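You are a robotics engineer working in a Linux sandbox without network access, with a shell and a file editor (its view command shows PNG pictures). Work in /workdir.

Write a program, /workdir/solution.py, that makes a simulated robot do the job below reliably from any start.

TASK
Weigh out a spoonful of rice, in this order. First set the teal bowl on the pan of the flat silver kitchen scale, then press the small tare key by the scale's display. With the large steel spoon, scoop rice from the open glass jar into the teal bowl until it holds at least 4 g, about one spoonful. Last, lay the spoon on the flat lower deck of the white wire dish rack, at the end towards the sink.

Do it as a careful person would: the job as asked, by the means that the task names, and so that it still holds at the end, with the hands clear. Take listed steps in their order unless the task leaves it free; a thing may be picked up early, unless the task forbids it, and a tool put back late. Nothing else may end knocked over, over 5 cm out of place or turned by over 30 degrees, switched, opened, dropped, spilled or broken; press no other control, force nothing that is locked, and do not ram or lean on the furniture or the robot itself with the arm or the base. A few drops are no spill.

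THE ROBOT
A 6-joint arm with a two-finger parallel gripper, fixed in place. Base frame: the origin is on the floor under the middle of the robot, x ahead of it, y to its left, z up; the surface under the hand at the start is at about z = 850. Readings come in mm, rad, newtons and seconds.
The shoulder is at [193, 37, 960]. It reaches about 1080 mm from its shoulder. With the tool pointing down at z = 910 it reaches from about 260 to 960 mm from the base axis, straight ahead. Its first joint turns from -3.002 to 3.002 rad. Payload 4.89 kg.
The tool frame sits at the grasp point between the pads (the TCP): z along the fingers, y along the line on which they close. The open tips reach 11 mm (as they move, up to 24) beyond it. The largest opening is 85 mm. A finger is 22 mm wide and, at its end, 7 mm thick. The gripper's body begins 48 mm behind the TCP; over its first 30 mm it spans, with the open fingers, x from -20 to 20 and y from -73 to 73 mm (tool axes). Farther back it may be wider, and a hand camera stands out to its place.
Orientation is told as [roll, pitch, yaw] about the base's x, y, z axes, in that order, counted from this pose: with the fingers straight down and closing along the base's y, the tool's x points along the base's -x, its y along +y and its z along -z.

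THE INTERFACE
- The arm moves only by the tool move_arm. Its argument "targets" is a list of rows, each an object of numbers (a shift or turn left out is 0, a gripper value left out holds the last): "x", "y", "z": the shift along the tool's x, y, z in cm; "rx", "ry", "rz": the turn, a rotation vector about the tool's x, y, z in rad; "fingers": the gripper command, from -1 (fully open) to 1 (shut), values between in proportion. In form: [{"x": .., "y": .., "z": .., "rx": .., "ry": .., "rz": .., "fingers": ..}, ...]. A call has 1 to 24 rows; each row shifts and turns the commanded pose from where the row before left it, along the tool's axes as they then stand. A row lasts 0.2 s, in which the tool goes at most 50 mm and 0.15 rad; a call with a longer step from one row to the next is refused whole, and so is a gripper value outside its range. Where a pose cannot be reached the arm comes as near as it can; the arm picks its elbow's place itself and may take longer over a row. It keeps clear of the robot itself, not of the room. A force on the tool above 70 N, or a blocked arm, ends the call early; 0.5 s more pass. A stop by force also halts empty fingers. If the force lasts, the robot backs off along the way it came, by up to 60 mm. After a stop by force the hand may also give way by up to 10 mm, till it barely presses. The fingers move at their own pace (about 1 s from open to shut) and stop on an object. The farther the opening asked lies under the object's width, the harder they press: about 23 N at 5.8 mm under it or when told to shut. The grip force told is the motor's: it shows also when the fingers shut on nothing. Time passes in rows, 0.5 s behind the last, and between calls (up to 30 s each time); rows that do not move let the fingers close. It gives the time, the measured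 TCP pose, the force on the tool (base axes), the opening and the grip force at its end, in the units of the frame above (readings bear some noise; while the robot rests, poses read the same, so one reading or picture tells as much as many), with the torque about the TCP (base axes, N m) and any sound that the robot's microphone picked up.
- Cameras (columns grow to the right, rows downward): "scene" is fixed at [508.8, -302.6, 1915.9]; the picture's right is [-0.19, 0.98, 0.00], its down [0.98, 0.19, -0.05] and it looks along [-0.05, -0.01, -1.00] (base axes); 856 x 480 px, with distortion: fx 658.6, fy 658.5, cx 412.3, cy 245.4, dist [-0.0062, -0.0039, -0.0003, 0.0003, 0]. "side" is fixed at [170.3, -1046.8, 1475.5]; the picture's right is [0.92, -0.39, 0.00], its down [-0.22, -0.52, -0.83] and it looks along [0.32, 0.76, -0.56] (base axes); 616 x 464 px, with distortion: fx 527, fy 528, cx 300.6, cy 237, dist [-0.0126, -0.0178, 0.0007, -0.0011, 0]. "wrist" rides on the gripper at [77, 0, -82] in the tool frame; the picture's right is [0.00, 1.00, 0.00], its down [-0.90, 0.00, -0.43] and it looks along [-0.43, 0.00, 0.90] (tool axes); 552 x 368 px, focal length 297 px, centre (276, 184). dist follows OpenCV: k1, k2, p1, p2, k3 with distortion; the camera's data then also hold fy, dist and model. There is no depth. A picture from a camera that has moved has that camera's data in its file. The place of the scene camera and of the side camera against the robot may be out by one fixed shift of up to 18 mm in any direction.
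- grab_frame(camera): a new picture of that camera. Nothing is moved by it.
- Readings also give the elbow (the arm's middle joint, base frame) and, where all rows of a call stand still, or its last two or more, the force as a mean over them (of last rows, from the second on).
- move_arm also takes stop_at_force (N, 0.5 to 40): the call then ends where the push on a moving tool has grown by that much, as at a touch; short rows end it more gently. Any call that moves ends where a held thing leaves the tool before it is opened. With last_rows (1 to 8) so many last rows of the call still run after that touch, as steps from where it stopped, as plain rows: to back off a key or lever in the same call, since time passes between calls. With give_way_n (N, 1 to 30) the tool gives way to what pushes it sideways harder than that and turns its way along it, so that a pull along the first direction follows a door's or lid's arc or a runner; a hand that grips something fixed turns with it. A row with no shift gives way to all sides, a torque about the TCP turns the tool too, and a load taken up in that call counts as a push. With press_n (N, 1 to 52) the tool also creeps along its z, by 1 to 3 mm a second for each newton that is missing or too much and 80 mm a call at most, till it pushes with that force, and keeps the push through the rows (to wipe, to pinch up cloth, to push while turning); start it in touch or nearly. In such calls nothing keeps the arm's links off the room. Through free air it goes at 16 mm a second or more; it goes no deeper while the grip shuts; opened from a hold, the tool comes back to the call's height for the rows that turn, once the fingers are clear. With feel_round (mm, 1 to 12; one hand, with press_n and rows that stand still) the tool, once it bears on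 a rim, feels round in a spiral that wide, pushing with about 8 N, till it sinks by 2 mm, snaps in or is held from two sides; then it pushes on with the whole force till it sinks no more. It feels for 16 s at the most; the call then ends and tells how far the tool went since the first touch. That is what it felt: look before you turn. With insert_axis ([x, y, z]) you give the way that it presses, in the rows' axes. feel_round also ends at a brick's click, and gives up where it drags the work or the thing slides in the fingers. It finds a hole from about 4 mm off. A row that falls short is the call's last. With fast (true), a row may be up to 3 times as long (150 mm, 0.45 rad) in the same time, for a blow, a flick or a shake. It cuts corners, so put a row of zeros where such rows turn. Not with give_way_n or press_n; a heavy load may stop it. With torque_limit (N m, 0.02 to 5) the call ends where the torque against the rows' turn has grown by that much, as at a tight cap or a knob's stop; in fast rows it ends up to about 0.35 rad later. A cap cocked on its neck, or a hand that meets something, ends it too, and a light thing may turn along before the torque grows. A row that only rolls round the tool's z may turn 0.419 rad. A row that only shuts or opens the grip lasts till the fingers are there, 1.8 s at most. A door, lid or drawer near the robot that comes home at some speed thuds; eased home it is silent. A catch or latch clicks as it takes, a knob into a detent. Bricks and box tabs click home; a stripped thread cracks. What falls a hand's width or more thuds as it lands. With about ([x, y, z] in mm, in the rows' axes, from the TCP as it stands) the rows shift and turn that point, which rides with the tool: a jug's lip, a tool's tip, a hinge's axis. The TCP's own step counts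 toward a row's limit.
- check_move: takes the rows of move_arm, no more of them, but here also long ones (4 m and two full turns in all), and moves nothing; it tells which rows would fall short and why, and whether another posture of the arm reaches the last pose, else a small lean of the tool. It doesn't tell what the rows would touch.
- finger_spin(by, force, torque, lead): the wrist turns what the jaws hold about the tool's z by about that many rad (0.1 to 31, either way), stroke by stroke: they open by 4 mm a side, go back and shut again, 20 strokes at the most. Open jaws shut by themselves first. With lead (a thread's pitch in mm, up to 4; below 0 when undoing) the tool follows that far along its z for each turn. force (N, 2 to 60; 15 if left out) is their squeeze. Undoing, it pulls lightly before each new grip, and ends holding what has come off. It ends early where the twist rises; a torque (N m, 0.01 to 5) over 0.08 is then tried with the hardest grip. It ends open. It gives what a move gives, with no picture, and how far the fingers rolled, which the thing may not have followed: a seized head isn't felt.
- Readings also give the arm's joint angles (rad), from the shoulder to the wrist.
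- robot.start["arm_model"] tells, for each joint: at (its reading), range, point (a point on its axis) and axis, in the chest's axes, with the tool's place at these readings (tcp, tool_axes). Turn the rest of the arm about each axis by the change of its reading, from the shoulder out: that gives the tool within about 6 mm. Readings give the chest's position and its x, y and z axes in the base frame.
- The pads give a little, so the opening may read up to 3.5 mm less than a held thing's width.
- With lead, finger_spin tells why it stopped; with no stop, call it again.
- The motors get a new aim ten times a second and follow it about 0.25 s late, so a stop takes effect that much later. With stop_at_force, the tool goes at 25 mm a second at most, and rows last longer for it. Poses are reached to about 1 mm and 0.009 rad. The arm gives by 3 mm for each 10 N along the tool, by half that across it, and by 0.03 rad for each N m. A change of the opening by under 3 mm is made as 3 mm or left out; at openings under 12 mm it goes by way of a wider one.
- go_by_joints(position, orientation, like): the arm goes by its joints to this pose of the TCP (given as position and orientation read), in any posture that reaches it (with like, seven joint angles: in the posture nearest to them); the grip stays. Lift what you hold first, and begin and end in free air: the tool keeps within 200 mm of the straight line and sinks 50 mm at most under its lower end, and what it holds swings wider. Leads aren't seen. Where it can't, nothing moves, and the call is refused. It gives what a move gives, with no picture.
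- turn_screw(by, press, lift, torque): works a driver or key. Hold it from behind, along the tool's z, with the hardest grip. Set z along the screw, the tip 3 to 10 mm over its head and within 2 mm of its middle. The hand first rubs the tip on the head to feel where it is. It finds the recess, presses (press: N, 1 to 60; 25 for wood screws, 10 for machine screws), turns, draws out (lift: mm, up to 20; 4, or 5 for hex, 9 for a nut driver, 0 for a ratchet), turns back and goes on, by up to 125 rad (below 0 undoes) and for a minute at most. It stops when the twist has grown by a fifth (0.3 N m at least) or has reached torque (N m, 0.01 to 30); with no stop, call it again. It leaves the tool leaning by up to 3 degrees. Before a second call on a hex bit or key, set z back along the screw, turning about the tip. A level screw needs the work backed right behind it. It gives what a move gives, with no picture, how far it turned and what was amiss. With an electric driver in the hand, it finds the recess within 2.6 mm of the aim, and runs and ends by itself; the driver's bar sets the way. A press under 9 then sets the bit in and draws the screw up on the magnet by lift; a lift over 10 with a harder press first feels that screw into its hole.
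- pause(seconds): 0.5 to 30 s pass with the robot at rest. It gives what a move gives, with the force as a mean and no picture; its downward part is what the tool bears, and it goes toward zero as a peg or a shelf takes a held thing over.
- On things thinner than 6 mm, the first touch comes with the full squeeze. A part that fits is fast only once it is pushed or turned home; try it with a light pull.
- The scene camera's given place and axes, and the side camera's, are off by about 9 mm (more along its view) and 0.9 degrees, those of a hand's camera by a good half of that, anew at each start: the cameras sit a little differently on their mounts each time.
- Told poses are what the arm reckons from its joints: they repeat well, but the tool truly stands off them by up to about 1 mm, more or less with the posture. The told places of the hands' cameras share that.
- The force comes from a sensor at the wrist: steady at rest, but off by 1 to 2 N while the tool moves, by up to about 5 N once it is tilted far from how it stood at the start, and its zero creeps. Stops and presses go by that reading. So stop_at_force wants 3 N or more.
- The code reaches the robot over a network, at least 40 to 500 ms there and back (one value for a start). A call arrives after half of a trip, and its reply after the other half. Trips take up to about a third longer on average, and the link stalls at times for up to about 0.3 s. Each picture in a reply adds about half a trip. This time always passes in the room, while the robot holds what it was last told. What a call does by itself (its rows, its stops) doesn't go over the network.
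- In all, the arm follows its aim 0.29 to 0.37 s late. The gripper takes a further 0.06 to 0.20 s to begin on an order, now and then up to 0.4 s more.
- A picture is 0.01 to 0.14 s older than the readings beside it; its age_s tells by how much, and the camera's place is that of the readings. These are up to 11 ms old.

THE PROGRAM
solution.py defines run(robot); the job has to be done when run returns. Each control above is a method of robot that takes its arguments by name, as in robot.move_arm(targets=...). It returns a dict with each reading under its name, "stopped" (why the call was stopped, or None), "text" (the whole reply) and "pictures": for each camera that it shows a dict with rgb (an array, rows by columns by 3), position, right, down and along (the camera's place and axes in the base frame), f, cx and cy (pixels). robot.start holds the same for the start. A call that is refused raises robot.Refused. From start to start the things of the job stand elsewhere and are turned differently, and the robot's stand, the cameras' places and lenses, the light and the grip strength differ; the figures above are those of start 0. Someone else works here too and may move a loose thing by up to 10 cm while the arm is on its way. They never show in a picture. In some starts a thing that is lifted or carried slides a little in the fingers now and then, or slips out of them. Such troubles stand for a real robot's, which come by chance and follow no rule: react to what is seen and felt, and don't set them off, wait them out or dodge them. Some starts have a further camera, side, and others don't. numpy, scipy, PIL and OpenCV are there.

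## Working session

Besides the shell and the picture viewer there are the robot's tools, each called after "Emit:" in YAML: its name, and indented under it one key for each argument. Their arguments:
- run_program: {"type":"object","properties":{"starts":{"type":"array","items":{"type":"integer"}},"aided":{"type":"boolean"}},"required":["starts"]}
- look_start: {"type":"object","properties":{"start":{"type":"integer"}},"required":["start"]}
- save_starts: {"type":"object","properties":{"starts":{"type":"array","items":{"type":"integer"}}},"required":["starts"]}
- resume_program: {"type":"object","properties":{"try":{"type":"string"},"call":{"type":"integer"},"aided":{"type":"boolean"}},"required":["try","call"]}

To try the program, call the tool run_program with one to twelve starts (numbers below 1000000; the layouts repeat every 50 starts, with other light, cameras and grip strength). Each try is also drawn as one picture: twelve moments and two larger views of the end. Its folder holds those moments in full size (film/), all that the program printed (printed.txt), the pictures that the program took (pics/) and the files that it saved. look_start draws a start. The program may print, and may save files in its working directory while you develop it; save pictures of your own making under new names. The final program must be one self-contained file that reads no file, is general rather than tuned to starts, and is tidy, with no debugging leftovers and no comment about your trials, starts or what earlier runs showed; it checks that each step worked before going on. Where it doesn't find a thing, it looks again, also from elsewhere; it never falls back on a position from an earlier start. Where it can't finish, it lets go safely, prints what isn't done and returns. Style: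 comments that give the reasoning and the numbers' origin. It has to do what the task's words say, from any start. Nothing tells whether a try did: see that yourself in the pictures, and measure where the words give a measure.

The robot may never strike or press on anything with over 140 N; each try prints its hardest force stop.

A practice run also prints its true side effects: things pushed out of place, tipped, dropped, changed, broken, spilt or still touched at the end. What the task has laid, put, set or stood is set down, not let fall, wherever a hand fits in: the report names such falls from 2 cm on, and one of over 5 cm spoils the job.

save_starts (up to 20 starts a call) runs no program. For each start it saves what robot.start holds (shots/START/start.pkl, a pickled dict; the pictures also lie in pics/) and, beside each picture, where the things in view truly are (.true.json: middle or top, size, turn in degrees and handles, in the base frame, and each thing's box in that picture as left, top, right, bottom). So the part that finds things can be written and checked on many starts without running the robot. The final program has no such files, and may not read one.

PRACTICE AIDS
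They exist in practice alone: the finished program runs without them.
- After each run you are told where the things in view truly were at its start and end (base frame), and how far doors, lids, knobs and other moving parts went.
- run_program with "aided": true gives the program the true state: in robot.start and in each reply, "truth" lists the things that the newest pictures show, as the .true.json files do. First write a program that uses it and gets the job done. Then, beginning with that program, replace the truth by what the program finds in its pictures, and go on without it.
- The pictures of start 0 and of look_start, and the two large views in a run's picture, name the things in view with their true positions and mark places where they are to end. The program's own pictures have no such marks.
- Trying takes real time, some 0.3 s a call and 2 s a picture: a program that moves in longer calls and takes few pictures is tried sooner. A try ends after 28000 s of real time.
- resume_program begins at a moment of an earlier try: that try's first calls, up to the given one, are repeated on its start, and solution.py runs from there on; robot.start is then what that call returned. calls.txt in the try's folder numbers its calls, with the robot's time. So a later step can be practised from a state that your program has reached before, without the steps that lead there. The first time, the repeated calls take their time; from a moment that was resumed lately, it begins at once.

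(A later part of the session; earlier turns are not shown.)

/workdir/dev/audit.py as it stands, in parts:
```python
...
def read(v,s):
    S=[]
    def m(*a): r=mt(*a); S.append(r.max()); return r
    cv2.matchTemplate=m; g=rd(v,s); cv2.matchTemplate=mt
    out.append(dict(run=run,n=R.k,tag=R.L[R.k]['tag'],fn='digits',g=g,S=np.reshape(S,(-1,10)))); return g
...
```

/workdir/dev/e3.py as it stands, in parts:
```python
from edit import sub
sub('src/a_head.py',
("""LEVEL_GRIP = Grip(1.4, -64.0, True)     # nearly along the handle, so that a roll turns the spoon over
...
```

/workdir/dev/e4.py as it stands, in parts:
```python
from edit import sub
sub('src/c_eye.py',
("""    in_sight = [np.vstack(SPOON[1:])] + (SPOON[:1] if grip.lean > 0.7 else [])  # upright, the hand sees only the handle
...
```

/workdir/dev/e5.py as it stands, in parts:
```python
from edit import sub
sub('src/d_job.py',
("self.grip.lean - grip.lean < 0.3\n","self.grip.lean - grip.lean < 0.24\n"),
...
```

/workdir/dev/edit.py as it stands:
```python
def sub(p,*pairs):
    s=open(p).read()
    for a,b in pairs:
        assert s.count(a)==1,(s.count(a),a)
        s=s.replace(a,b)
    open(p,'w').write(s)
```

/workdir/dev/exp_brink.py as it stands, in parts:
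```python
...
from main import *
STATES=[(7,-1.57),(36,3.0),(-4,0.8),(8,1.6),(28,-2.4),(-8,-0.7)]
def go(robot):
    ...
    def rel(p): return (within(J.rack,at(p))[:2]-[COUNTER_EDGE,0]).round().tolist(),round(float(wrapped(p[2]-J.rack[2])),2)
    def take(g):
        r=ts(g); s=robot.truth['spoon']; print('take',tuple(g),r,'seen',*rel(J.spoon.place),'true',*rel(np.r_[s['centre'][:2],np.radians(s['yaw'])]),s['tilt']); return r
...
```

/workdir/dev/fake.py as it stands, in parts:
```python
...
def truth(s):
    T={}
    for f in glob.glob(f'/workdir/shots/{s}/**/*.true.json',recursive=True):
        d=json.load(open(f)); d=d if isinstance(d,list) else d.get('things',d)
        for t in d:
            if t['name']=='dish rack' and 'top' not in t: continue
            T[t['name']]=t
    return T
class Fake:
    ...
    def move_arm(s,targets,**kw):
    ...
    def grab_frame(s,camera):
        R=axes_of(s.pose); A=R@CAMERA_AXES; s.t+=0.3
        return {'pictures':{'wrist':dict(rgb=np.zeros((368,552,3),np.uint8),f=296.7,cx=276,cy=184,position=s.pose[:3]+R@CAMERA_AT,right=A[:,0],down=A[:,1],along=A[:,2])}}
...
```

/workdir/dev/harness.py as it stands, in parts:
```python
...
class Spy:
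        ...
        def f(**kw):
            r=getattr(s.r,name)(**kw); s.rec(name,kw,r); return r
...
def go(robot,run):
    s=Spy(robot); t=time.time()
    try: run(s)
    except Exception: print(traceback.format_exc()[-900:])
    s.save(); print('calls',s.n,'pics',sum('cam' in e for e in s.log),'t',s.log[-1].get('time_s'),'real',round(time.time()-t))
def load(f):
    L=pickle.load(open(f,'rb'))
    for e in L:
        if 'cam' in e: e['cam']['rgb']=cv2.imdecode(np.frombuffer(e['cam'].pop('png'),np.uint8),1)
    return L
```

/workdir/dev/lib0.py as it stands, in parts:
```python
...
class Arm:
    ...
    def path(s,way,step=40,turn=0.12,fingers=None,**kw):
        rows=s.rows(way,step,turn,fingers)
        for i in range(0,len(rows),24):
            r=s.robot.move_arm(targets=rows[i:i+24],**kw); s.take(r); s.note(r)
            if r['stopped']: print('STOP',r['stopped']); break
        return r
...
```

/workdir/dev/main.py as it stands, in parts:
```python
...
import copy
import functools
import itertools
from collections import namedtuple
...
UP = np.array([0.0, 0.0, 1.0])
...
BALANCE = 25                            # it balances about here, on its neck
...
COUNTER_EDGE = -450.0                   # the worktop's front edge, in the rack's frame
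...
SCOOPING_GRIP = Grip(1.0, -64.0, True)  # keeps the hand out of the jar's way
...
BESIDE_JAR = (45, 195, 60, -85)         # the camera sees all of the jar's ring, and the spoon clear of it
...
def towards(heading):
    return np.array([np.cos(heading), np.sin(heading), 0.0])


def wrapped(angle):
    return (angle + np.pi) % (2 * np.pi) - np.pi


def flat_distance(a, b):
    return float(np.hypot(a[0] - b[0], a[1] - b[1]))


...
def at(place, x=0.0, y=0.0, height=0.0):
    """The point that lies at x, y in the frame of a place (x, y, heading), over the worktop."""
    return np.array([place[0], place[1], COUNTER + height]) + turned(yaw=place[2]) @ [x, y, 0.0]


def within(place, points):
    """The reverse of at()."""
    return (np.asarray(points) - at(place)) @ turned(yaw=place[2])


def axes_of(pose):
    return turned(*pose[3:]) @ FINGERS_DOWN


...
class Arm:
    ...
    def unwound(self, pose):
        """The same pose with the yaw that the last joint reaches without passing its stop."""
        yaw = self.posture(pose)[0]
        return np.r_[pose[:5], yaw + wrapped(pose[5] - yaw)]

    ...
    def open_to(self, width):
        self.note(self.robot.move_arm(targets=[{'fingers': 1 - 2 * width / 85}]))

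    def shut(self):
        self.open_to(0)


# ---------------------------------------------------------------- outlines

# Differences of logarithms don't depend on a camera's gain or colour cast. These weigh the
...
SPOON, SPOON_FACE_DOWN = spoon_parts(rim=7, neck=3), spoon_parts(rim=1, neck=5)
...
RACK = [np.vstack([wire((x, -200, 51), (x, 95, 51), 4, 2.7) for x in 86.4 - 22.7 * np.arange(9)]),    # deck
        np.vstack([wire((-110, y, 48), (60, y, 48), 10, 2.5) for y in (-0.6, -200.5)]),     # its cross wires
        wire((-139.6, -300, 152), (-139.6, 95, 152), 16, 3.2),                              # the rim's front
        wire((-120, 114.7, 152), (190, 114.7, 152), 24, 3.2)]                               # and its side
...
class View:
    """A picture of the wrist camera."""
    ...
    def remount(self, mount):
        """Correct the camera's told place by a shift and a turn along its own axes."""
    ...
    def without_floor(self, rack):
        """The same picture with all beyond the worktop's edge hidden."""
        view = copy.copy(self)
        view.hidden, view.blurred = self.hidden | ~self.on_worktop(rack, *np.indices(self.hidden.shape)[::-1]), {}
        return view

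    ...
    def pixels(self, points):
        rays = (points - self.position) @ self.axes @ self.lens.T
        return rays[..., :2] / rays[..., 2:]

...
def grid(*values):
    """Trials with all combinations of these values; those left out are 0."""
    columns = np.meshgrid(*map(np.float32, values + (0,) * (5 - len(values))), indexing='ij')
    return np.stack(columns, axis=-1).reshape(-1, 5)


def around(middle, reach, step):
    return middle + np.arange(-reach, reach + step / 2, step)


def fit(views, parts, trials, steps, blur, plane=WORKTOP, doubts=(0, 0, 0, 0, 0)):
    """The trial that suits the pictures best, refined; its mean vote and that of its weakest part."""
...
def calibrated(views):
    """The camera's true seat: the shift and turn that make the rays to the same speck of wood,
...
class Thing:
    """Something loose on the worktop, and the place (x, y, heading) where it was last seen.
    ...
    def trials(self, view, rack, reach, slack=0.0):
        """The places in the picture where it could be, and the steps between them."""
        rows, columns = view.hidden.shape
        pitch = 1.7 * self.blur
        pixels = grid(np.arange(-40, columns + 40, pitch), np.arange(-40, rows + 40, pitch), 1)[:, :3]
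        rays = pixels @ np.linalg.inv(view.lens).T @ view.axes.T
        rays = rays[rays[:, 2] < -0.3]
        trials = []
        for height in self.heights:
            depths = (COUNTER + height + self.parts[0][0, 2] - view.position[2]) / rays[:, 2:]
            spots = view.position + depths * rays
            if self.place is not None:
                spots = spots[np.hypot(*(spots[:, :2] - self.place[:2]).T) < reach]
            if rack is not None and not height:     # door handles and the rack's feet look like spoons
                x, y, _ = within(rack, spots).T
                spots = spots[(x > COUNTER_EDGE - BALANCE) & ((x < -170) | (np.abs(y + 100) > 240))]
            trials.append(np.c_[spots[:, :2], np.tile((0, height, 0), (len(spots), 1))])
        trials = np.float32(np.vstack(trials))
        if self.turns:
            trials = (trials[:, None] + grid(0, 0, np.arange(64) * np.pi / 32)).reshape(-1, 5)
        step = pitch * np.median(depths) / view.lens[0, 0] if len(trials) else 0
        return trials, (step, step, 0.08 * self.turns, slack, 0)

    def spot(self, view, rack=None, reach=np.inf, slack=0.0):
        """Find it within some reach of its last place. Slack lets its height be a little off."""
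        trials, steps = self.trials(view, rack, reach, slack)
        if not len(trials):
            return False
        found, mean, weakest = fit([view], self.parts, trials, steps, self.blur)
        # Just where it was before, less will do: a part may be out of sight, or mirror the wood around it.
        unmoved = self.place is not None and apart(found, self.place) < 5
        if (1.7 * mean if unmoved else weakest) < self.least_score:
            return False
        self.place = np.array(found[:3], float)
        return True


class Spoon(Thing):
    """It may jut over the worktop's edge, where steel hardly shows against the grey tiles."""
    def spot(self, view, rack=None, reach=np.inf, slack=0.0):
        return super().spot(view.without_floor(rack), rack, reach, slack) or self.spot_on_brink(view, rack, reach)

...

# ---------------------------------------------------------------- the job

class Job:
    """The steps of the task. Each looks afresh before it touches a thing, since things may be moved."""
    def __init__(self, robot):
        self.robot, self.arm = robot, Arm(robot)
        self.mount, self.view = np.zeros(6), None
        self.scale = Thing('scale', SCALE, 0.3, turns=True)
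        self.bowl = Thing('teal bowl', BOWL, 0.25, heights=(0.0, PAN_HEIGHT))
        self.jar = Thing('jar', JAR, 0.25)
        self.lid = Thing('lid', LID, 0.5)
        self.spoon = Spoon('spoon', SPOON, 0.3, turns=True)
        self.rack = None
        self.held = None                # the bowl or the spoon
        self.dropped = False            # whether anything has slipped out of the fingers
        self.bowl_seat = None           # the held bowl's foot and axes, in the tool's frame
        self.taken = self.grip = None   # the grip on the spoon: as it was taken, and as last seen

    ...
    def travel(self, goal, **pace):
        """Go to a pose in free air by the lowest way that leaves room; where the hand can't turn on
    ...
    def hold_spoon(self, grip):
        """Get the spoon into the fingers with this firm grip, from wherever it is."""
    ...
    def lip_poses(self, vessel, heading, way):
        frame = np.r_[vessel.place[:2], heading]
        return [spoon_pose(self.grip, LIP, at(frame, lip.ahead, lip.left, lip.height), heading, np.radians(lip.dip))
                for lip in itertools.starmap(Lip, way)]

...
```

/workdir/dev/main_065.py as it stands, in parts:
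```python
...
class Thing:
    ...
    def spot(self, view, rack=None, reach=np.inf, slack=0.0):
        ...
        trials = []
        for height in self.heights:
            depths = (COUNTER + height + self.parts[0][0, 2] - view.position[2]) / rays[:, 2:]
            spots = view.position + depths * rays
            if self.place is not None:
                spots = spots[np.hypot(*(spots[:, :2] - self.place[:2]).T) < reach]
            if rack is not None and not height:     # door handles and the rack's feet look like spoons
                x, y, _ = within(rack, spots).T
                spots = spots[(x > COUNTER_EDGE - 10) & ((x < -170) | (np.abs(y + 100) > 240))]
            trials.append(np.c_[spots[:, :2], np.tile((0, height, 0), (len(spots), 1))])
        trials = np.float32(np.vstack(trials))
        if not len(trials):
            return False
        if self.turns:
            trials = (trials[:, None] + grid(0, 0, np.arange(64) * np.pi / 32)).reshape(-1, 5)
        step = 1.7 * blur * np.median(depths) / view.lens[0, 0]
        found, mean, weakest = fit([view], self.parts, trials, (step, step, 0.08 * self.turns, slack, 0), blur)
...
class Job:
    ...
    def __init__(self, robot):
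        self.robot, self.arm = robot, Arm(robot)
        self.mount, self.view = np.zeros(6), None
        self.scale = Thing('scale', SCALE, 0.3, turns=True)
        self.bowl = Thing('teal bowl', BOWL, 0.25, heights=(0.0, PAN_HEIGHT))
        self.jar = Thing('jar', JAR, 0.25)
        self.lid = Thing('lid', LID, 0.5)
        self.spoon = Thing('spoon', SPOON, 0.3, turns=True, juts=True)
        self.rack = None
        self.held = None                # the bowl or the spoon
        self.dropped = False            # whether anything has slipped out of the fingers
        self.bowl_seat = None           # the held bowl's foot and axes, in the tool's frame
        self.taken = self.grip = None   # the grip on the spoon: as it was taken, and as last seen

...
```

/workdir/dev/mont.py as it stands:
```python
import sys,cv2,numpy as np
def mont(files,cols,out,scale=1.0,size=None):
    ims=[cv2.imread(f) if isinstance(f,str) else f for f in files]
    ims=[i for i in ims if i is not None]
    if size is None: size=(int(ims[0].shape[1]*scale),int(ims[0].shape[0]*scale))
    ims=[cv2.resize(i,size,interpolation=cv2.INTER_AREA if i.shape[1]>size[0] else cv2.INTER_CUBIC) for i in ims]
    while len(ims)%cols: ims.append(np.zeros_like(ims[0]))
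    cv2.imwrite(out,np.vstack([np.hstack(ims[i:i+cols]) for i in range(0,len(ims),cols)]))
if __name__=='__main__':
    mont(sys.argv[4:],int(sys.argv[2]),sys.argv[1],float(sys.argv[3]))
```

Emit:
resume_program:
  try: "065_start205"
  call: 108
  aided: true

```text
start 205: the program ran to its end; ended at 553 s after 218 calls; force stops 0; side effects: spoon was dropped, not set down; spoon was let fall 16 cm into its place; picture: runs/067_start205/film.png
truly, at the start (base frame, mm): bowl middle [704.0, -119.0, 880.0], turned -123.0 degrees; kitchen scale pan top [263.0, -576.0, 868.0], turned -140.0 degrees; kitchen scale tare button middle [155.0, -532.0, 869.0], slid to -0.0 (shut 0.0, open 2.0); spoon middle [477.0, -270.0, 853.0], turned -140.0 degrees; rice jar middle [440.0, -485.0, 924.0], turned -162.0 degrees; dish rack top [643.0, -643.0, 901.0], turned -140.0 degrees; kitchen scale middle [252.0, -562.0, 859.0], turned -140.0 degrees; hob power key middle [142.0, -662.0, 856.0], slid to -0.0 (shut 0.0, open 2.0); back ring key middle [100.0, -697.0, 856.0], slid to -0.0 (shut 0.0, open 2.0)
truly, at the end (base frame, mm): bowl middle [266.0, -577.0, 898.0], turned -127.0 degrees; kitchen scale pan top [263.0, -576.0, 868.0], turned -140.0 degrees; kitchen scale tare button middle [155.0, -532.0, 869.0], slid to -0.0 (shut 0.0, open 2.0); spoon middle [552.0, -168.0, 853.0], turned -78.0 degrees; rice jar middle [440.0, -485.0, 924.0], turned -162.0 degrees; dish rack top [643.0, -643.0, 901.0], turned -140.0 degrees; lid middle [560.0, -448.0, 858.0], turned 130.0 degrees
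truly, parts that move: kitchen scale tare button slides from 0 (shut) to 2 (open) mm: -0 at the start, -0 to -0 on the way, -0 at the end; hob power key slides from 0 (shut) to 2 (open) mm: -0 at the start, -0 to -0 on the way, -0 at the end; back ring key slides from 0 (shut) to 2 (open) mm: -0 at the start, -0 to -0 on the way, -0 at the end; left sink cupboard door turns from 0 (shut) to 88 (open) degrees: 0 at the start, 0 to 0 on the way, 0 at the end; front ring key slides from 0 (shut) to 2 (open) mm: -0 at the start, -0 to -0 on the way, -0 at the end; hob minus key slides from 0 (shut) to 2 (open) mm: -0 at the start, -0 to -0 on the way, -0 at the end; tap spout turns from -28 (shut) to 28 (open) degrees: 0 at the start, 0 to 0 on the way, 0 at the end; kitchen tap turns from 0 (shut) to 28 (open) degrees: -0 at the start, -0 to -0 on the way, -0 at the end
STOP 0  stopped in row 8: the held thing left the tool; the commanded pose is now the measured one
take (-0.3, 30, False) True seen [-14.0, 226.0] -0.04 true [-13.0, 225.0] -0.03 1
take (0.3, 15, False) True seen [64.0, 230.0] -1.56 true [64.0, 229.0] -1.57 0
state 7 -1.57
The spoon slipped out with the hand 26 mm high.
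take (-0.3, 30, False) False seen [2.0, 94.0] 1.49 true [7.0, 229.0] -1.57 0
take (0.3, -15, False) True seen [7.0, 230.0] -1.57 true [6.0, 230.0] -1.57 0
take (0.3, 15, False) True seen [66.0, 230.0] 3.0 true [64.0, 230.0] 3.0 0
state 36 3.0
take (0.3, -15, False) True seen [35.0, 230.0] 3.0 true [36.0, 229.0] 2.99 1
take (0.3, 15, False) True seen [64.0, 229.0] 0.8 true [65.0, 230.0] 0.79 2
STOP 110 go/move stopped in row 3: the held thing left the tool; the commanded pose is now the measured one
The spoon slipped out with the hand 30 mm high.
state -4 0.8
take (0.3, 15, False) True seen [8.0, 230.0] 0.81 true [9.0, 230.0] 0.8 0
take (0.3, 15, False) True seen [65.0, 231.0] 1.59 true [66.0, 231.0] 1.59 0
state 8 1.6
take (0.3, -15, False) True seen [9.0, 230.0] 1.6 true [9.0, 230.0] 1.61 0
take (0.3, 15, False) True seen [65.0, 230.0] -2.4 true [65.0, 229.0] -2.41 0
state 28 -2.4
take (0.3, -15, False) True seen [27.0, 230.0] -2.41 true [26.0, 229.0] -2.39 1
take (0.3, 15, False) True seen [65.0, 229.0] -0.69 true [66.0, 229.0] -0.7 0
state -8 -0.7
take (0.55, 25, False) True seen [-8.0, 229.0] -0.7 true [-7.0, 229.0] -0.7 1
calls 219 pics 50 t 552.5 real 1219
```

```bash
cd /workdir/dev; cat > t_jut3.py <<'E'
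import harness,main,numpy as np,cv2
from main import *
from mont import mont
np.set_printoptions(precision=2,suppress=True)
L=harness.load('/workdir/runs/067_start205/log.pkl'); rack=np.array([642.53,-641.6,5.40958-2*np.pi]); m=np.array([1.7785,-1.3429,-4.1866,0.010609,-0.000377,0.008347])
f0=main.fit
def spy(*a,**k):
    r=f0(*a,**k); print('  ',within(rack,at(r[0]))[:2]-[COUNTER_EDGE,0],round(float(wrapped(r[0][2]-rack[2])),2),np.array(r[1:]),end=''); return r
main.fit=spy; op=0; ims=[]; s=Spoon('spoon',SPOON,0.3,turns=True); s.place=np.r_[at(rack,-422,235)[:2],rack[2]-.5]
for e in L[1:]:
    op=e.get('opening',op)
    if 'cam' in e and 33<e['n']<52:
        print(e['n'],e['tag'][-22:],end=''); v=View(e['cam'],op,m); print(s.spot(v,rack,np.inf if 'search' in e['tag'] else 120))
        im=v.rgb[...,::-1].copy()
        for p in v.pixels(np.array([at(s.place,*q) for q in np.vstack(SPOON)[::3,:3]])): cv2.circle(im,tuple(map(int,p)),1,(0,0,255),-1)
        ims.append(im)
mont(ims[:6],3,'m1.png')
E
python3 t_jut3.py; cat > exp_44.py <<'E'
import sys; sys.path.insert(0,'/workdir/dev')
from main import *
def run(robot):
    r=robot.start; h=towards(5.40958-0.5)
    for d in [15*UP]*2+[40*h]*2+[20*UP]*9:
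        A=axes_of(np.r_[r['position'],r['orientation']]); n=2
        r=robot.move_arm(targets=[dict(zip('xyz',map(float,A.T@d/10/n)))]*n)
        g=robot.grab_frame(camera='wrist'); s=[t for t in g.get('truth') or [] if t['name']=='spoon']
        print(round(r['position'][2]-850),s and ((A.T@(np.array(s[0]['centre'])-r['position'])).round().tolist(),s[0]['tilt']),r['opening'],r['gripper_force'],bool(r['stopped']))
        if r['opening']<1.5: break
E
cp exp_44.py ../solution.py
```

```text
34 go/pick/search/look   [  6.27 229.46] -1.57 [0.56 0.03]   [  5.76 229.71] -1.56 [0.43 0.06]False
36 go/pick/search/look   [  6.28 228.86] -1.56 [0.53 0.03]   [  5.37 230.4 ] -1.56 [0.43 0.03]False
38 go/pick/search/look   [ 189.94 -333.73] -0.01 [0.35 0.02]   [   0.24 -527.05] -1.53 [0.32 0.  ]False
40 go/pick/search/look   [  5.87 229.74] -1.57 [0.56 0.04]   [  5.31 229.83] -1.56 [0.47 0.17]False
42 go/pick/search/look   [   0.12 -176.59] 1.55 [0.38 0.  ]   [ -1.21 -99.09] 1.57 [0.33 0.16]False
44 go/pick/search/look   [  6.46 229.35] -1.57 [0.55 0.03]   [ 1.57 94.92] 1.5 [0.48 0.25]True
48 ke_spoon/close_in/look   [ 1.95 94.93] 1.5 [0.38 0.  ]True
```

View /workdir/dev/m1.png

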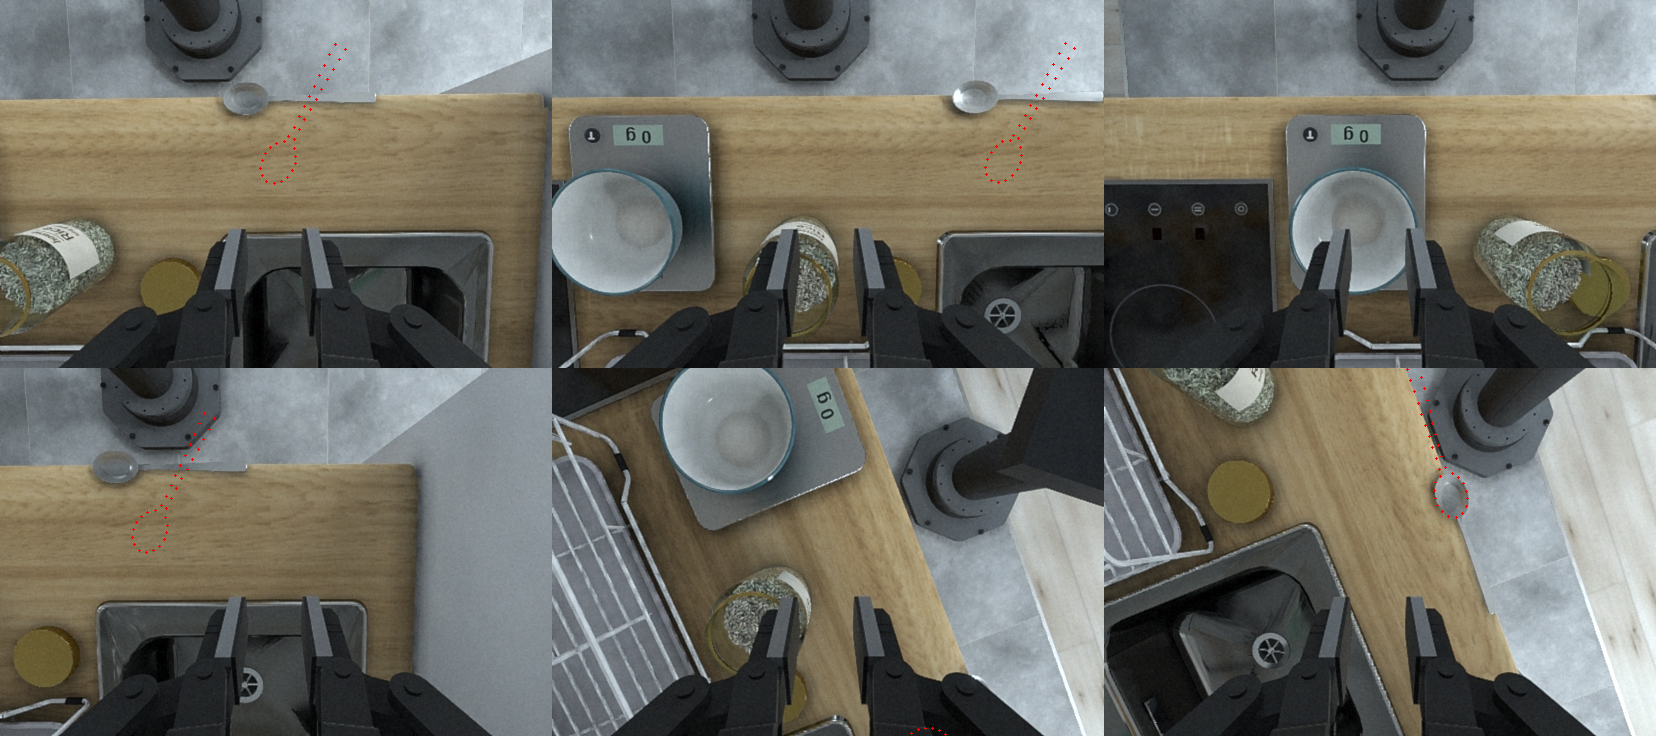

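Emit:
resume_program:
  try: "065_start205"
  call: 105
  aided: true

```text
start 205: the program ran to its end; ended at 189 s after 24 calls; force stops 0; side effects: spoon was dropped, not set down; spoon was let fall 16 cm into its place; picture: runs/068_start205/film.png
truly, at the start (base frame, mm): bowl middle [704.0, -119.0, 880.0], turned -123.0 degrees; kitchen scale pan top [263.0, -576.0, 868.0], turned -140.0 degrees; kitchen scale tare button middle [155.0, -532.0, 869.0], slid to -0.0 (shut 0.0, open 2.0); spoon middle [477.0, -270.0, 853.0], turned -140.0 degrees; rice jar middle [440.0, -485.0, 924.0], turned -162.0 degrees; dish rack top [643.0, -643.0, 901.0], turned -140.0 degrees; kitchen scale middle [252.0, -562.0, 859.0], turned -140.0 degrees; hob power key middle [142.0, -662.0, 856.0], slid to -0.0 (shut 0.0, open 2.0); back ring key middle [100.0, -697.0, 856.0], slid to -0.0 (shut 0.0, open 2.0)
truly, at the end (base frame, mm): bowl middle [266.0, -577.0, 898.0], turned -127.0 degrees; kitchen scale pan top [263.0, -576.0, 868.0], turned -140.0 degrees; kitchen scale tare button middle [155.0, -532.0, 869.0], slid to -0.0 (shut 0.0, open 2.0); spoon middle [581.0, -163.0, 853.0], turned -102.0 degrees; rice jar middle [440.0, -485.0, 924.0], turned -162.0 degrees; dish rack top [643.0, -643.0, 901.0], turned -140.0 degrees; lid middle [560.0, -448.0, 858.0], turned 130.0 degrees
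truly, parts that move: kitchen scale tare button slides from 0 (shut) to 2 (open) mm: -0 at the start, -0 to 2 on the way, -0 at the end; hob power key slides from 0 (shut) to 2 (open) mm: -0 at the start, -0 to -0 on the way, -0 at the end; back ring key slides from 0 (shut) to 2 (open) mm: -0 at the start, -0 to -0 on the way, -0 at the end; front ring key slides from 0 (shut) to 2 (open) mm: -0 at the start, -0 to -0 on the way, -0 at the end; hob minus key slides from 0 (shut) to 2 (open) mm: -0 at the start, -0 to -0 on the way, -0 at the end; tap spout turns from -28 (shut) to 28 (open) degrees: 0 at the start, 0 to 0 on the way, 0 at the end; left sink cupboard door turns from 0 (shut) to 88 (open) degrees: 0 at the start, 0 to 0 on the way, 0 at the end; cutlery drawer slides from 0 (shut) to 350 (open) mm: 0 at the start, 0 to 0 on the way, 0 at the end
23 ([38.0, -0.0, 68.0], 0) 11.9 22.4 False
38 ([38.0, 0.0, 68.0], 0) 11.9 21.8 False
38 ([38.0, 0.0, 69.0], 0) 11.9 22.0 False
38 ([38.0, 1.0, 68.0], 0) 11.9 22.2 False
58 ([37.0, 0.0, 68.0], 0) 11.9 21.3 False
77 ([38.0, 1.0, 68.0], 0) 11.9 22.6 False
98 ([37.0, 0.0, 68.0], 0) 11.9 21.4 False
117 ([38.0, 0.0, 68.0], 0) 11.9 21.5 False
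138 ([38.0, 0.0, 68.0], 0) 11.9 22.0 False
158 ([38.0, 0.0, 68.0], 0) 11.9 22.1 False
178 ([-146.0, -25.0, 92.0], 4) 11.6 0.5 False
180 ([-149.0, -27.0, 94.0], 0) 0.0 17.2 True
```

```bash
cd /workdir/dev; cp main_065.py ../solution.py; cat > t_jut4.py <<'E'
import harness,sys,glob,numpy as np,main,warnings,pickle
from main import *
from multiprocessing import Pool
warnings.simplefilter('ignore')
def one(f):
    L=harness.load(f); P=[e for e in L[1:] if 'cam' in e]
    if 'start205' in f: rack=np.array([642.53,-641.6,5.40958-2*np.pi]); m=np.array([1.7785,-1.3429,-4.1866,0.010609,-0.000377,0.008347])
    else:
        vs=[View(e['cam'],85,np.zeros(6)) for e in P if 'survey/look_at' in e['tag']][:6]; m=calibrated(vs)
        T=L[-1]['truth']['dish rack']; rack=np.r_[T['top'][:2],np.radians(T['yaw']+90)]
        for v in vs: v.remount(m)
        rack=fit(vs[-2:],RACK,grid(*(around(*a) for a in zip(rack,(9,9,0.04),(3,3,0.02)))),(3,3,0.02,0,0),1.5)[0][:3].astype(float)
    out=[]; op=L[0]['opening']
    for e in L[1:]:
        op=e.get('opening',op)
        if 'cam' not in e or (any(w in e['tag'] for w in('come_by','seated','fill_bowl/read'))) or 'spoon' not in e['truth']: continue
        s=Spoon('spoon',SPOON,0.3,turns=True); v=View(e['cam'],op,m).without_floor(rack); tr,st=s.trials(v,rack,np.inf)
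        if len(tr):
            fd,mean,weak=fit([v],SPOON,tr,st,2.5); d=flat_distance(fd,e['truth']['spoon']['centre'])
            out.append((f.split('/')[-2],e['n'],e['tag'][-30:],round(d,1),round(float(mean),2),round(float(weak),2),(within(rack,at(fd))[:2]-[COUNTER_EDGE,0]).round().tolist(),round(float(wrapped(fd[2]-rack[2])),2)))
    return out
if __name__=='__main__':
    R=sum(Pool(2).map(one,sorted(glob.glob('/workdir/runs/05[67]_*/log.pkl')+glob.glob('/workdir/runs/06[67]_*/log.pkl')),1),[]); pickle.dump(R,open('jut4.pkl','wb'))
    N=[r for r in R if r[3]>15]; P=[r for r in R if r[3]<=15]
    print(len(N),'neg',len(P),'pos')
    for r in sorted(N,key=lambda r:-r[4])[:14]: print(*r)
    print('weak neg',sorted([r[5] for r in N])[-5:])
    for r in P:
        if 'start205' in r[0] and (r[5]<0.33 or r[6][0]<0): print(*r)
E
time timeout 570 python3 t_jut4.py
```

```text
267 neg 500 pos
056_start126 183 rack_spoon/look 204.1 0.61 0.04 [249.0, -94.0] -1.57
057_start172 258 rack_spoon/look 200.7 0.6 0.04 [255.0, -106.0] -1.57
057_start177 170 rack_spoon/look 203.7 0.6 0.06 [251.0, -101.0] -1.58
056_start130 168 rack_spoon/look 201.5 0.59 0.04 [253.0, -101.0] -1.57
057_start150 196 rack_spoon/look 204.4 0.59 0.04 [250.0, -101.0] -1.57
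057_start189 180 rack_spoon/look 203.9 0.59 0.05 [251.0, -100.0] -1.57
056_start121 174 rack_spoon/look 207.3 0.58 0.03 [253.0, -114.0] -1.57
057_start153 156 rack_spoon/look 185.0 0.58 0.23 [252.0, -16.0] 1.57
057_start173 290 rack_spoon/look 201.2 0.58 0.04 [256.0, -108.0] -1.56
057_start181 145 rack_spoon/look 204.7 0.58 0.04 [256.0, -109.0] -1.57
057_start185 219 rack_spoon/look 200.4 0.58 0.04 [253.0, -104.0] -1.57
056_start107 154 rack_spoon/look 203.8 0.57 0.05 [253.0, -108.0] -1.57
056_start110 183 rack_spoon/look 206.9 0.57 0.05 [252.0, -110.0] -1.57
056_start119 201 rack_spoon/look 204.5 0.57 0.03 [254.0, -104.0] -1.57
weak neg [0.36, 0.36, 0.4, 0.43, 0.44]
066_start205 3 go/hold_spoon/search/look 0.4 0.55 0.29 [-13.0, 225.0] -0.03
066_start205 7 /take/take_spoon/close_in/look 1.1 0.54 0.19 [-14.0, 226.0] -0.04
066_start205 11 n/take/take_spoon/unmoved/look 1.3 0.45 0.1 [-14.0, 226.0] -0.03
067_start205 2 go/pick/search/look 1.0 0.54 0.29 [-12.0, 226.0] -0.03
067_start205 6 /take/take_spoon/close_in/look 0.9 0.54 0.19 [-14.0, 226.0] -0.04
067_start205 10 k/take/take_spoon/unmoved/look 1.4 0.46 0.1 [-14.0, 226.0] -0.04
067_start205 32 go/pick/search/look 1.0 0.6 0.22 [6.0, 230.0] -1.56
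067_start205 34 go/pick/search/look 1.0 0.56 0.03 [6.0, 229.0] -1.57
067_start205 36 go/pick/search/look 1.1 0.53 0.03 [6.0, 229.0] -1.56
067_start205 40 go/pick/search/look 1.5 0.56 0.04 [6.0, 230.0] -1.57
067_start205 44 go/pick/search/look 0.8 0.55 0.03 [6.0, 229.0] -1.57
067_start205 57 go/pick/search/look 1.1 0.61 0.32 [7.0, 230.0] -1.56
067_start205 86 go/pick/search/look 1.7 0.5 0.0 [34.0, 230.0] 2.99
067_start205 89 /take/take_spoon/close_in/look 1.2 0.52 0.0 [35.0, 230.0] 3.0
067_start205 93 k/take/take_spoon/unmoved/look 5.9 0.44 0.08 [42.0, 229.0] 3.0
067_start205 143 go/pick/search/look 0.8 0.55 0.32 [8.0, 231.0] 1.59
067_start205 172 go/pick/search/look 2.2 0.63 0.15 [28.0, 230.0] -2.4
067_start205 175 /take/take_spoon/close_in/look 0.9 0.6 0.15 [27.0, 230.0] -2.41
067_start205 179 k/take/take_spoon/unmoved/look 1.3 0.46 0.19 [27.0, 230.0] -2.41
067_start205 201 go/pick/search/look 0.1 0.55 0.28 [-6.0, 229.0] -0.7
067_start205 203 go/pick/search/look 0.8 0.57 0.23 [-7.0, 229.0] -0.71
067_start205 205 go/pick/search/look 2.1 0.56 0.21 [-8.0, 230.0] -0.7
067_start205 208 /take/take_spoon/close_in/look 1.2 0.53 0.26 [-7.0, 229.0] -0.7
067_start205 212 k/take/take_spoon/unmoved/look 1.6 0.48 0.23 [-8.0, 229.0] -0.7
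real	5m56.160s
user	11m12.682s
sys	0m2.934s
```

```bash
cd /workdir/dev; python3 - <<'E'
import pickle
R=pickle.load(open('jut4.pkl','rb'))
N=[r for r in R if r[3]>15]
print('near edge'); 
for r in sorted([r for r in N if r[6][0]<75],key=lambda r:-r[4])[:10]: print(*r)
print('passing now')
for r in sorted([r for r in N if r[5]>0.27],key=lambda r:-r[5])[:14]: print(*r)
E
```

```text
near edge
057_start150 3 survey/look 133.3 0.45 0.07 [1.0, 179.0] -1.25
056_start107 3 survey/look 130.8 0.44 0.01 [5.0, 156.0] -1.11
056_start134 35 set_bowl/search/look 131.0 0.41 0.0 [1.0, -6.0] 1.54
057_start172 5 survey/look_at/look 226.3 0.39 0.19 [16.0, -107.0] 0.81
056_start133 5 survey/look_at/look 288.4 0.38 0.0 [0.0, -171.0] 1.55
057_start166 37 set_bowl/search/look 129.0 0.38 0.0 [1.0, -31.0] 1.53
057_start173 5 survey/look_at/look 289.5 0.38 0.0 [1.0, -173.0] 1.56
067_start205 42 go/pick/search/look 405.9 0.38 0.0 [0.0, -177.0] 1.55
067_start205 48 /take/take_spoon/close_in/look 134.4 0.38 0.0 [2.0, 95.0] 1.5
056_start114 7 survey/look_at/look 219.9 0.37 0.0 [-0.0, -127.0] 1.55
passing now
057_start189 23 et_bowl/take_bowl/unmoved/look 444.6 0.35 0.44 [240.0, 485.0] -0.36
057_start179 23 et_bowl/take_bowl/unmoved/look 391.5 0.35 0.43 [197.0, 480.0] -0.31
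057_start181 27 et_bowl/take_bowl/unmoved/look 378.3 0.44 0.4 [144.0, 466.0] -0.1
056_start126 30 set_bowl/close_in/look 199.0 0.41 0.36 [255.0, 88.0] -0.33
057_start173 23 et_bowl/take_bowl/unmoved/look 463.3 0.33 0.36 [193.0, 554.0] 2.84
056_start134 28 set_bowl/close_in/look 201.8 0.4 0.34 [259.0, 90.0] -0.37
057_start168 15 survey/look_at/look 251.3 0.33 0.31 [196.0, -134.0] -1.02
057_start189 13 survey/look_at/look 738.8 0.38 0.29 [673.0, -384.0] 2.95
056_start119 17 survey/look_at/look 493.6 0.37 0.28 [364.0, -358.0] 1.69
056_start121 25 et_bowl/take_bowl/unmoved/look 434.0 0.38 0.28 [142.0, 464.0] -0.03
056_start130 17 survey/look_at/look 563.0 0.34 0.28 [368.0, -358.0] 1.75
057_start177 19 survey/look_at/look 546.6 0.34 0.28 [366.0, -358.0] 1.74
```

```bash
cd /workdir/dev; python3 - <<'E'
from edit import sub
s=open('main_065.py').read()
a=s.index('\n# ---------------------------------------------------------------- outlines'); b=s.index('\n\n# ---------------------------------------------------------------- the job')
open('src/c_eye.py','w').write(s[a:b])
sub('src/a_head.py',('import functools\n',''))
sub('src/d_job.py',("Spoon('spoon', SPOON, 0.3, turns=True)","Thing('spoon', SPOON, 0.3, turns=True, juts=True)"))
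sub('src/c_eye.py',("(x > COUNTER_EDGE - 10)","(x > COUNTER_EDGE - BALANCE)"),
('''        if (1.7 * mean if unmoved else weakest) < self.least_score:
''','''        # On the brink a whole part may be over the floor. The rest then scores 0.5 and more, other things there 0.45.
        on_brink = self.juts and within(rack, at(found))[0] < COUNTER_EDGE + 60 and mean > 0.48
        if (1.7 * mean if unmoved else weakest) < self.least_score and not on_brink:
'''))
sub('exp_brink.py',("STATES=[(7,-1.57),(36,3.0),(-4,0.8),(8,1.6),(28,-2.4),(-8,-0.7)]","STATES=[(6,-1.57),(33,3.1),(-8,0.7),(0,-1.2)]"))
E
sh mk.sh; awk 'length>120' main.py; diff main_065.py main.py; cp exp_brink.py ../solution.py
```

```text
24a25
> TOE = np.array([11.0, 0.0, TIP])        # and when it leans forward
37a39
> BALANCE = 25                            # it balances about here, on its neck
59a62
> SLIDING_GRIPS += [Grip(0.55, BALANCE, False), Grip(-0.3, BALANCE + 5, False)]       # for a spoon on the brink
146c149,150
<     return (PAD if grip.firm else HEEL) - grip.along * axes[:, 0], axes
---
>     held_at = PAD if grip.firm else HEEL if grip.lean >= 0 else TOE
>     return held_at - grip.along * axes[:, 0], axes
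543c547
<                 spots = spots[(x > COUNTER_EDGE - 10) & ((x < -170) | (np.abs(y + 100) > 240))]
---
>                 spots = spots[(x > COUNTER_EDGE - BALANCE) & ((x < -170) | (np.abs(y + 100) > 240))]
554c558,560
<         if (1.7 * mean if unmoved else weakest) < self.least_score:
---
>         # On the brink a whole part may be over the floor. The rest then scores 0.5 and more, other things there 0.45.
>         on_brink = self.juts and within(rack, at(found))[0] < COUNTER_EDGE + 60 and mean > 0.48
>         if (1.7 * mean if unmoved else weakest) < self.least_score and not on_brink:
922a929,932
> 
>         def inland(xs, ys):             # how far inside the worktop's edge the innermost of these corners is
>             return max(within(self.rack, at(place, grip.along + x, y))[0] for x in xs for y in ys) - COUNTER_EDGE
> 
924a935,936
>             # The open fingers, 22 by 44 mm, have to pass the edge; much farther out, a brush would tip the spoon off.
>             margin = np.inf if -28 < inland((-11, 11), (-22, 22)) < -3 else -100.0
928,933c940,941
<         # The open fingers, 22 by 44 mm, have to pass the worktop's edge or else stand on the worktop.
<         corners = [at(place, grip.along + x, y) for x in (-11, 11) for y in (-22, 22)]
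<         inside = within(self.rack, corners)[:, 0] - COUNTER_EDGE
<         if inside.max() > -3 if grip.firm else inside.mean() < 15:
<             return poses[0], -100.0
<         return poses[0], self.room([raised(pose, height) for pose in poses for height in (0, 40, 80)], 26)
---
>             margin = inland([0], (-13, 13))         # one tip at least has to feel the worktop
>         return poses[0], min(margin, self.room([raised(pose, by) for pose in poses for by in (0, 40, 80)], 26))
```

Emit:
resume_program:
  try: "065_start205"
  call: 108
  aided: true

```text
start 205: the program ran to its end; ended at 407 s after 133 calls; force stops 0; side effects: spoon was dropped, not set down; spoon was let fall 16 cm into its place; picture: runs/069_start205/film.png
truly, at the start (base frame, mm): bowl middle [704.0, -119.0, 880.0], turned -123.0 degrees; kitchen scale pan top [263.0, -576.0, 868.0], turned -140.0 degrees; kitchen scale tare button middle [155.0, -532.0, 869.0], slid to -0.0 (shut 0.0, open 2.0); spoon middle [477.0, -270.0, 853.0], turned -140.0 degrees; rice jar middle [440.0, -485.0, 924.0], turned -162.0 degrees; dish rack top [643.0, -643.0, 901.0], turned -140.0 degrees; kitchen scale middle [252.0, -562.0, 859.0], turned -140.0 degrees; hob power key middle [142.0, -662.0, 856.0], slid to -0.0 (shut 0.0, open 2.0); back ring key middle [100.0, -697.0, 856.0], slid to -0.0 (shut 0.0, open 2.0)
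truly, at the end (base frame, mm): bowl middle [266.0, -577.0, 898.0], turned -127.0 degrees; kitchen scale pan top [263.0, -576.0, 868.0], turned -140.0 degrees; kitchen scale tare button middle [155.0, -532.0, 869.0], slid to -0.0 (shut 0.0, open 2.0); spoon middle [551.0, -166.0, 853.0], turned -78.0 degrees; rice jar middle [440.0, -485.0, 924.0], turned -162.0 degrees; dish rack top [643.0, -643.0, 901.0], turned -140.0 degrees; lid middle [560.0, -448.0, 858.0], turned 130.0 degrees
truly, parts that move: kitchen scale tare button slides from 0 (shut) to 2 (open) mm: -0 at the start, -0 to -0 on the way, -0 at the end; hob power key slides from 0 (shut) to 2 (open) mm: -0 at the start, -0 to -0 on the way, -0 at the end; back ring key slides from 0 (shut) to 2 (open) mm: -0 at the start, -0 to -0 on the way, -0 at the end; left sink cupboard door turns from 0 (shut) to 88 (open) degrees: 0 at the start, 0 to 0 on the way, 0 at the end; tap spout turns from -28 (shut) to 28 (open) degrees: 0 at the start, 0 to 0 on the way, 0 at the end
STOP 0  stopped in row 8: the held thing left the tool; the commanded pose is now the measured one
take (-0.3, 30, False) True seen [-14.0, 226.0] -0.03 true [-13.0, 225.0] -0.03 1
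take (0.3, 15, False) True seen [65.0, 230.0] -1.57 true [65.0, 229.0] -1.57 0
state 6 -1.57
take (0.3, -15, False) True seen [7.0, 231.0] -1.57 true [6.0, 230.0] -1.59 0
take (0.3, 15, False) True seen [66.0, 230.0] 3.11 true [65.0, 230.0] 3.11 0
state 33 3.1
take (0.3, -15, False) True seen [34.0, 230.0] 3.1 true [31.0, 230.0] 3.11 0
take (0.3, 15, False) True seen [65.0, 230.0] 0.71 true [66.0, 231.0] 0.7 0
state -8 0.7
take (0.55, 25, False) True seen [-8.0, 230.0] 0.7 true [-7.0, 229.0] 0.7 1
take (0.3, 15, False) True seen [64.0, 231.0] -1.22 true [65.0, 229.0] -1.22 0
state 0 -1.2
take (0.3, 15, False) True seen [1.0, 230.0] -1.2 true [1.0, 229.0] -1.2 0
calls 134 pics 27 t 406.7 real 959
```

```bash
cd /workdir/dev; cp main.py main_070.py; python3 - <<'E'
s=open('exp_brink.py').read()
a=s.index('    def take(g):'); b=s.index('def run(robot)')
s=s[:a]+'''    import os
    rng=np.random.default_rng(list(os.urandom(4)))
    def true():
        robot.grab_frame(camera='scene'); s=robot.truth['spoon']; return (*rel(np.r_[s['centre'][:2],np.radians(s['yaw'])]),s['centre'][2]-850,s['tilt'])
    for k in range(8):
        n=robot.n; J.hold_spoon(SCOOPING_GRIP); print('recovered in',robot.n-n)
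        h=J.rack[2]-np.pi/2
        stops=[arm.pose,arm.unwound(J.lip_poses(J.jar,h,[BESIDE_JAR])[0])]
        u=rng.uniform(-0.2,1.2); v=np.clip(u,0,1); J.travel(stops[0]+v*(stops[1]-stops[0]),step=30)
        arm.open_to(30); J.held=None; arm.shut(); print('drop %.2f'%u,*true(),end=' ')
'''+s[b:]
open('exp_drop.py','w').write(s)
E
sed -i 's/print(traceback.format_exc()\[-900:\])/print(traceback.format_exc()[-160:])/' harness.py; cp exp_drop.py ../solution.py
```

```text
(no output)
```

Emit:
resume_program:
  try: "065_start205"
  call: 108
  aided: true

```text
start 205: the program ran to its end; ended at 638 s after 282 calls; force stops 0; side effects: spoon was dropped, not set down; spoon was let fall 20 cm into its place; picture: runs/070_start205/film.png
truly, at the start (base frame, mm): bowl middle [704.0, -119.0, 880.0], turned -123.0 degrees; kitchen scale pan top [263.0, -576.0, 868.0], turned -140.0 degrees; kitchen scale tare button middle [155.0, -532.0, 869.0], slid to -0.0 (shut 0.0, open 2.0); spoon middle [477.0, -270.0, 853.0], turned -140.0 degrees; rice jar middle [440.0, -485.0, 924.0], turned -162.0 degrees; dish rack top [643.0, -643.0, 901.0], turned -140.0 degrees; kitchen scale middle [252.0, -562.0, 859.0], turned -140.0 degrees; hob power key middle [142.0, -662.0, 856.0], slid to -0.0 (shut 0.0, open 2.0); back ring key middle [100.0, -697.0, 856.0], slid to -0.0 (shut 0.0, open 2.0)
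truly, at the end (base frame, mm): bowl middle [266.0, -577.0, 898.0], turned -127.0 degrees; kitchen scale pan top [263.0, -576.0, 868.0], turned -140.0 degrees; kitchen scale tare button middle [155.0, -532.0, 869.0], slid to -0.0 (shut 0.0, open 2.0); spoon middle [538.0, -211.0, 852.0], turned -84.0 degrees; rice jar middle [440.0, -485.0, 924.0], turned -162.0 degrees; dish rack top [643.0, -643.0, 901.0], turned -140.0 degrees; lid middle [560.0, -448.0, 858.0], turned 130.0 degrees
truly, parts that move: kitchen scale tare button slides from 0 (shut) to 2 (open) mm: -0 at the start, -0 to -0 on the way, -0 at the end; hob power key slides from 0 (shut) to 2 (open) mm: -0 at the start, -0 to -0 on the way, -0 at the end; back ring key slides from 0 (shut) to 2 (open) mm: -0 at the start, -0 to -0 on the way, -0 at the end; left sink cupboard door turns from 0 (shut) to 88 (open) degrees: 0 at the start, 0 to 0 on the way, 0 at the end; right sink cupboard door turns from 0 (shut) to 100 (open) degrees: 0 at the start, 0 to 0 on the way, 0 at the end
STOP 0  stopped in row 8: the held thing left the tool; the commanded pose is now the measured one
recovered in 32
HEARD thud go/open_to 34
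drop 0.25 [62.0, 159.0] -0.77 3.0 0 recovered in 31
HEARD thud go/open_to 69
drop 0.47 [57.0, 146.0] -1.03 3.0 0 recovered in 31
drop 0.12 [77.0, 177.0] -0.66 3.0 0 recovered in 31
HEARD thud go/open_to 139
drop 1.19 [113.0, 66.0] -1.67 3.0 0 STOP 154 go/hold_spoon/lay_on_edge/slide_spoon/move stopped in row 15: the held thing left the tool; the commanded pose is now the measured one
The spoon slipped out with the hand 30 mm high.
recovered in 45
HEARD thud go/open_to 188
drop 0.02 [53.0, 196.0] -0.59 2.0 179 "/workdir/dev/main.py", line 1083, in hold_spoon
    raise Stuck('the spoon would not stay in the fingers')
main.Stuck: the spoon would not stay in the fingers

calls 283 pics 80 t 638.0 real 1814
```

Emit:
resume_program:
  try: "065_start205"
  call: 108
  aided: true

```text
start 205: the program ran to its end; ended at 694 s after 305 calls; force stops 0; side effects: spoon was dropped, not set down; spoon was let fall 19 cm into its place; picture: runs/071_start205/film.png
truly, at the start (base frame, mm): bowl middle [704.0, -119.0, 880.0], turned -123.0 degrees; kitchen scale pan top [263.0, -576.0, 868.0], turned -140.0 degrees; kitchen scale tare button middle [155.0, -532.0, 869.0], slid to -0.0 (shut 0.0, open 2.0); spoon middle [477.0, -270.0, 853.0], turned -140.0 degrees; rice jar middle [440.0, -485.0, 924.0], turned -162.0 degrees; dish rack top [643.0, -643.0, 901.0], turned -140.0 degrees; kitchen scale middle [252.0, -562.0, 859.0], turned -140.0 degrees; hob power key middle [142.0, -662.0, 856.0], slid to -0.0 (shut 0.0, open 2.0); back ring key middle [100.0, -697.0, 856.0], slid to -0.0 (shut 0.0, open 2.0)
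truly, at the end (base frame, mm): bowl middle [266.0, -577.0, 898.0], turned -127.0 degrees; kitchen scale pan top [263.0, -576.0, 868.0], turned -140.0 degrees; kitchen scale tare button middle [155.0, -532.0, 869.0], slid to -0.0 (shut 0.0, open 2.0); spoon middle [555.0, -211.0, 853.0], turned -71.0 degrees; rice jar middle [440.0, -485.0, 924.0], turned -162.0 degrees; dish rack top [643.0, -643.0, 901.0], turned -140.0 degrees; lid middle [560.0, -448.0, 858.0], turned 130.0 degrees
truly, parts that move: kitchen scale tare button slides from 0 (shut) to 2 (open) mm: -0 at the start, -0 to -0 on the way, -0 at the end; hob power key slides from 0 (shut) to 2 (open) mm: -0 at the start, -0 to -0 on the way, -0 at the end; back ring key slides from 0 (shut) to 2 (open) mm: -0 at the start, -0 to -0 on the way, -0 at the end; left sink cupboard door turns from 0 (shut) to 88 (open) degrees: 0 at the start, 0 to 0 on the way, 0 at the end; right sink cupboard door turns from 0 (shut) to 100 (open) degrees: 0 at the start, 0 to 0 on the way, 0 at the end
STOP 0  stopped in row 8: the held thing left the tool; the commanded pose is now the measured one
recovered in 32
HEARD thud, thud go/open_to 34
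drop 1.16 [118.0, 66.0] -1.6 3.0 0 recovered in 31
drop 0.13 [78.0, 174.0] -0.66 3.0 0 recovered in 31
HEARD thud, thud go/open_to 104
drop 1.08 [111.0, 64.0] -1.52 3.0 0 recovered in 31
HEARD thud, thud go/open_to 139
drop 0.91 [98.0, 88.0] -1.45 3.0 0 STOP 154 go/hold_spoon/lay_on_edge/slide_spoon/move stopped in row 7: the held thing left the tool; the commanded pose is now the measured one
The spoon slipped out with the hand 30 mm high.
recovered in 43
HEARD thud go/open_to 186
drop 0.59 [43.0, 120.0] -0.54 3.0 0 STOP 214 go/hold_spoon/take_spoon/move stopped in row 3: the held thing left the tool; the commanded pose is now the measured one
recovered in 43
drop 0.16 [73.0, 170.0] -0.68 3.0 0 recovered in 31
HEARD thud go/open_to 268
drop 0.93 [103.0, 79.0] -1.48 3.0 0 recovered in 31
HEARD thud go/open_to 303
drop -0.09 [64.0, 209.0] -0.37 3.0 0 calls 306 pics 78 t None real 1591
```

Emit:
resume_program:
  try: "065_start205"
  call: 108
  aided: true

```text
start 205: the program ran to its end; ended at 212 s after 17 calls; force stops 0; side effects: spoon on the floor; spoon was dropped, not set down; picture: runs/072_start205/film.png
truly, at the start (base frame, mm): bowl middle [704.0, -119.0, 880.0], turned -123.0 degrees; kitchen scale pan top [263.0, -576.0, 868.0], turned -140.0 degrees; kitchen scale tare button middle [155.0, -532.0, 869.0], slid to -0.0 (shut 0.0, open 2.0); spoon middle [477.0, -270.0, 853.0], turned -140.0 degrees; rice jar middle [440.0, -485.0, 924.0], turned -162.0 degrees; dish rack top [643.0, -643.0, 901.0], turned -140.0 degrees; kitchen scale middle [252.0, -562.0, 859.0], turned -140.0 degrees; hob power key middle [142.0, -662.0, 856.0], slid to -0.0 (shut 0.0, open 2.0); back ring key middle [100.0, -697.0, 856.0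], slid to -0.0 (shut 0.0, open 2.0)
truly, at the end (base frame, mm): bowl middle [266.0, -577.0, 898.0], turned -127.0 degrees; kitchen scale pan top [263.0, -576.0, 868.0], turned -140.0 degrees; kitchen scale tare button middle [155.0, -532.0, 869.0], slid to -0.0 (shut 0.0, open 2.0); spoon middle [594.0, -128.0, 3.0], turned 55.0 degrees; rice jar middle [440.0, -485.0, 924.0], turned -162.0 degrees; dish rack top [643.0, -643.0, 901.0], turned -140.0 degrees; lid middle [560.0, -448.0, 858.0], turned 130.0 degrees; kitchen scale middle [252.0, -562.0, 859.0], turned -140.0 degrees; dish rack middle [585.0, -731.0, 988.0], turned -140.0 degrees
truly, parts that move: kitchen scale tare button slides from 0 (shut) to 2 (open) mm: -0 at the start, -0 to -0 on the way, -0 at the end; hob power key slides from 0 (shut) to 2 (open) mm: -0 at the start, -0 to -0 on the way, -0 at the end; back ring key slides from 0 (shut) to 2 (open) mm: -0 at the start, -0 to -0 on the way, -0 at the end; front ring key slides from 0 (shut) to 2 (open) mm: -0 at the start, -0 to -0 on the way, -0 at the end; hob minus key slides from 0 (shut) to 2 (open) mm: -0 at the start, -0 to -0 on the way, -0 at the end; tap spout turns from -28 (shut) to 28 (open) degrees: 0 at the start, 0 to 0 on the way, 0 at the end; kitchen tap turns from 0 (shut) to 28 (open) degrees: -0 at the start, -0 to -0 on the way, -0 at the end
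STOP 0  stopped in row 8: the held thing left the tool; the commanded pose is now the measured one
^^^^^^^
  File "/workdir/dev/main.py", line 748, in search
    raise Stuck('the %s is nowhere in sight' % thing.name)
main.Stuck: the spoon is nowhere in sight

calls 18 pics 9 t None real 104
```

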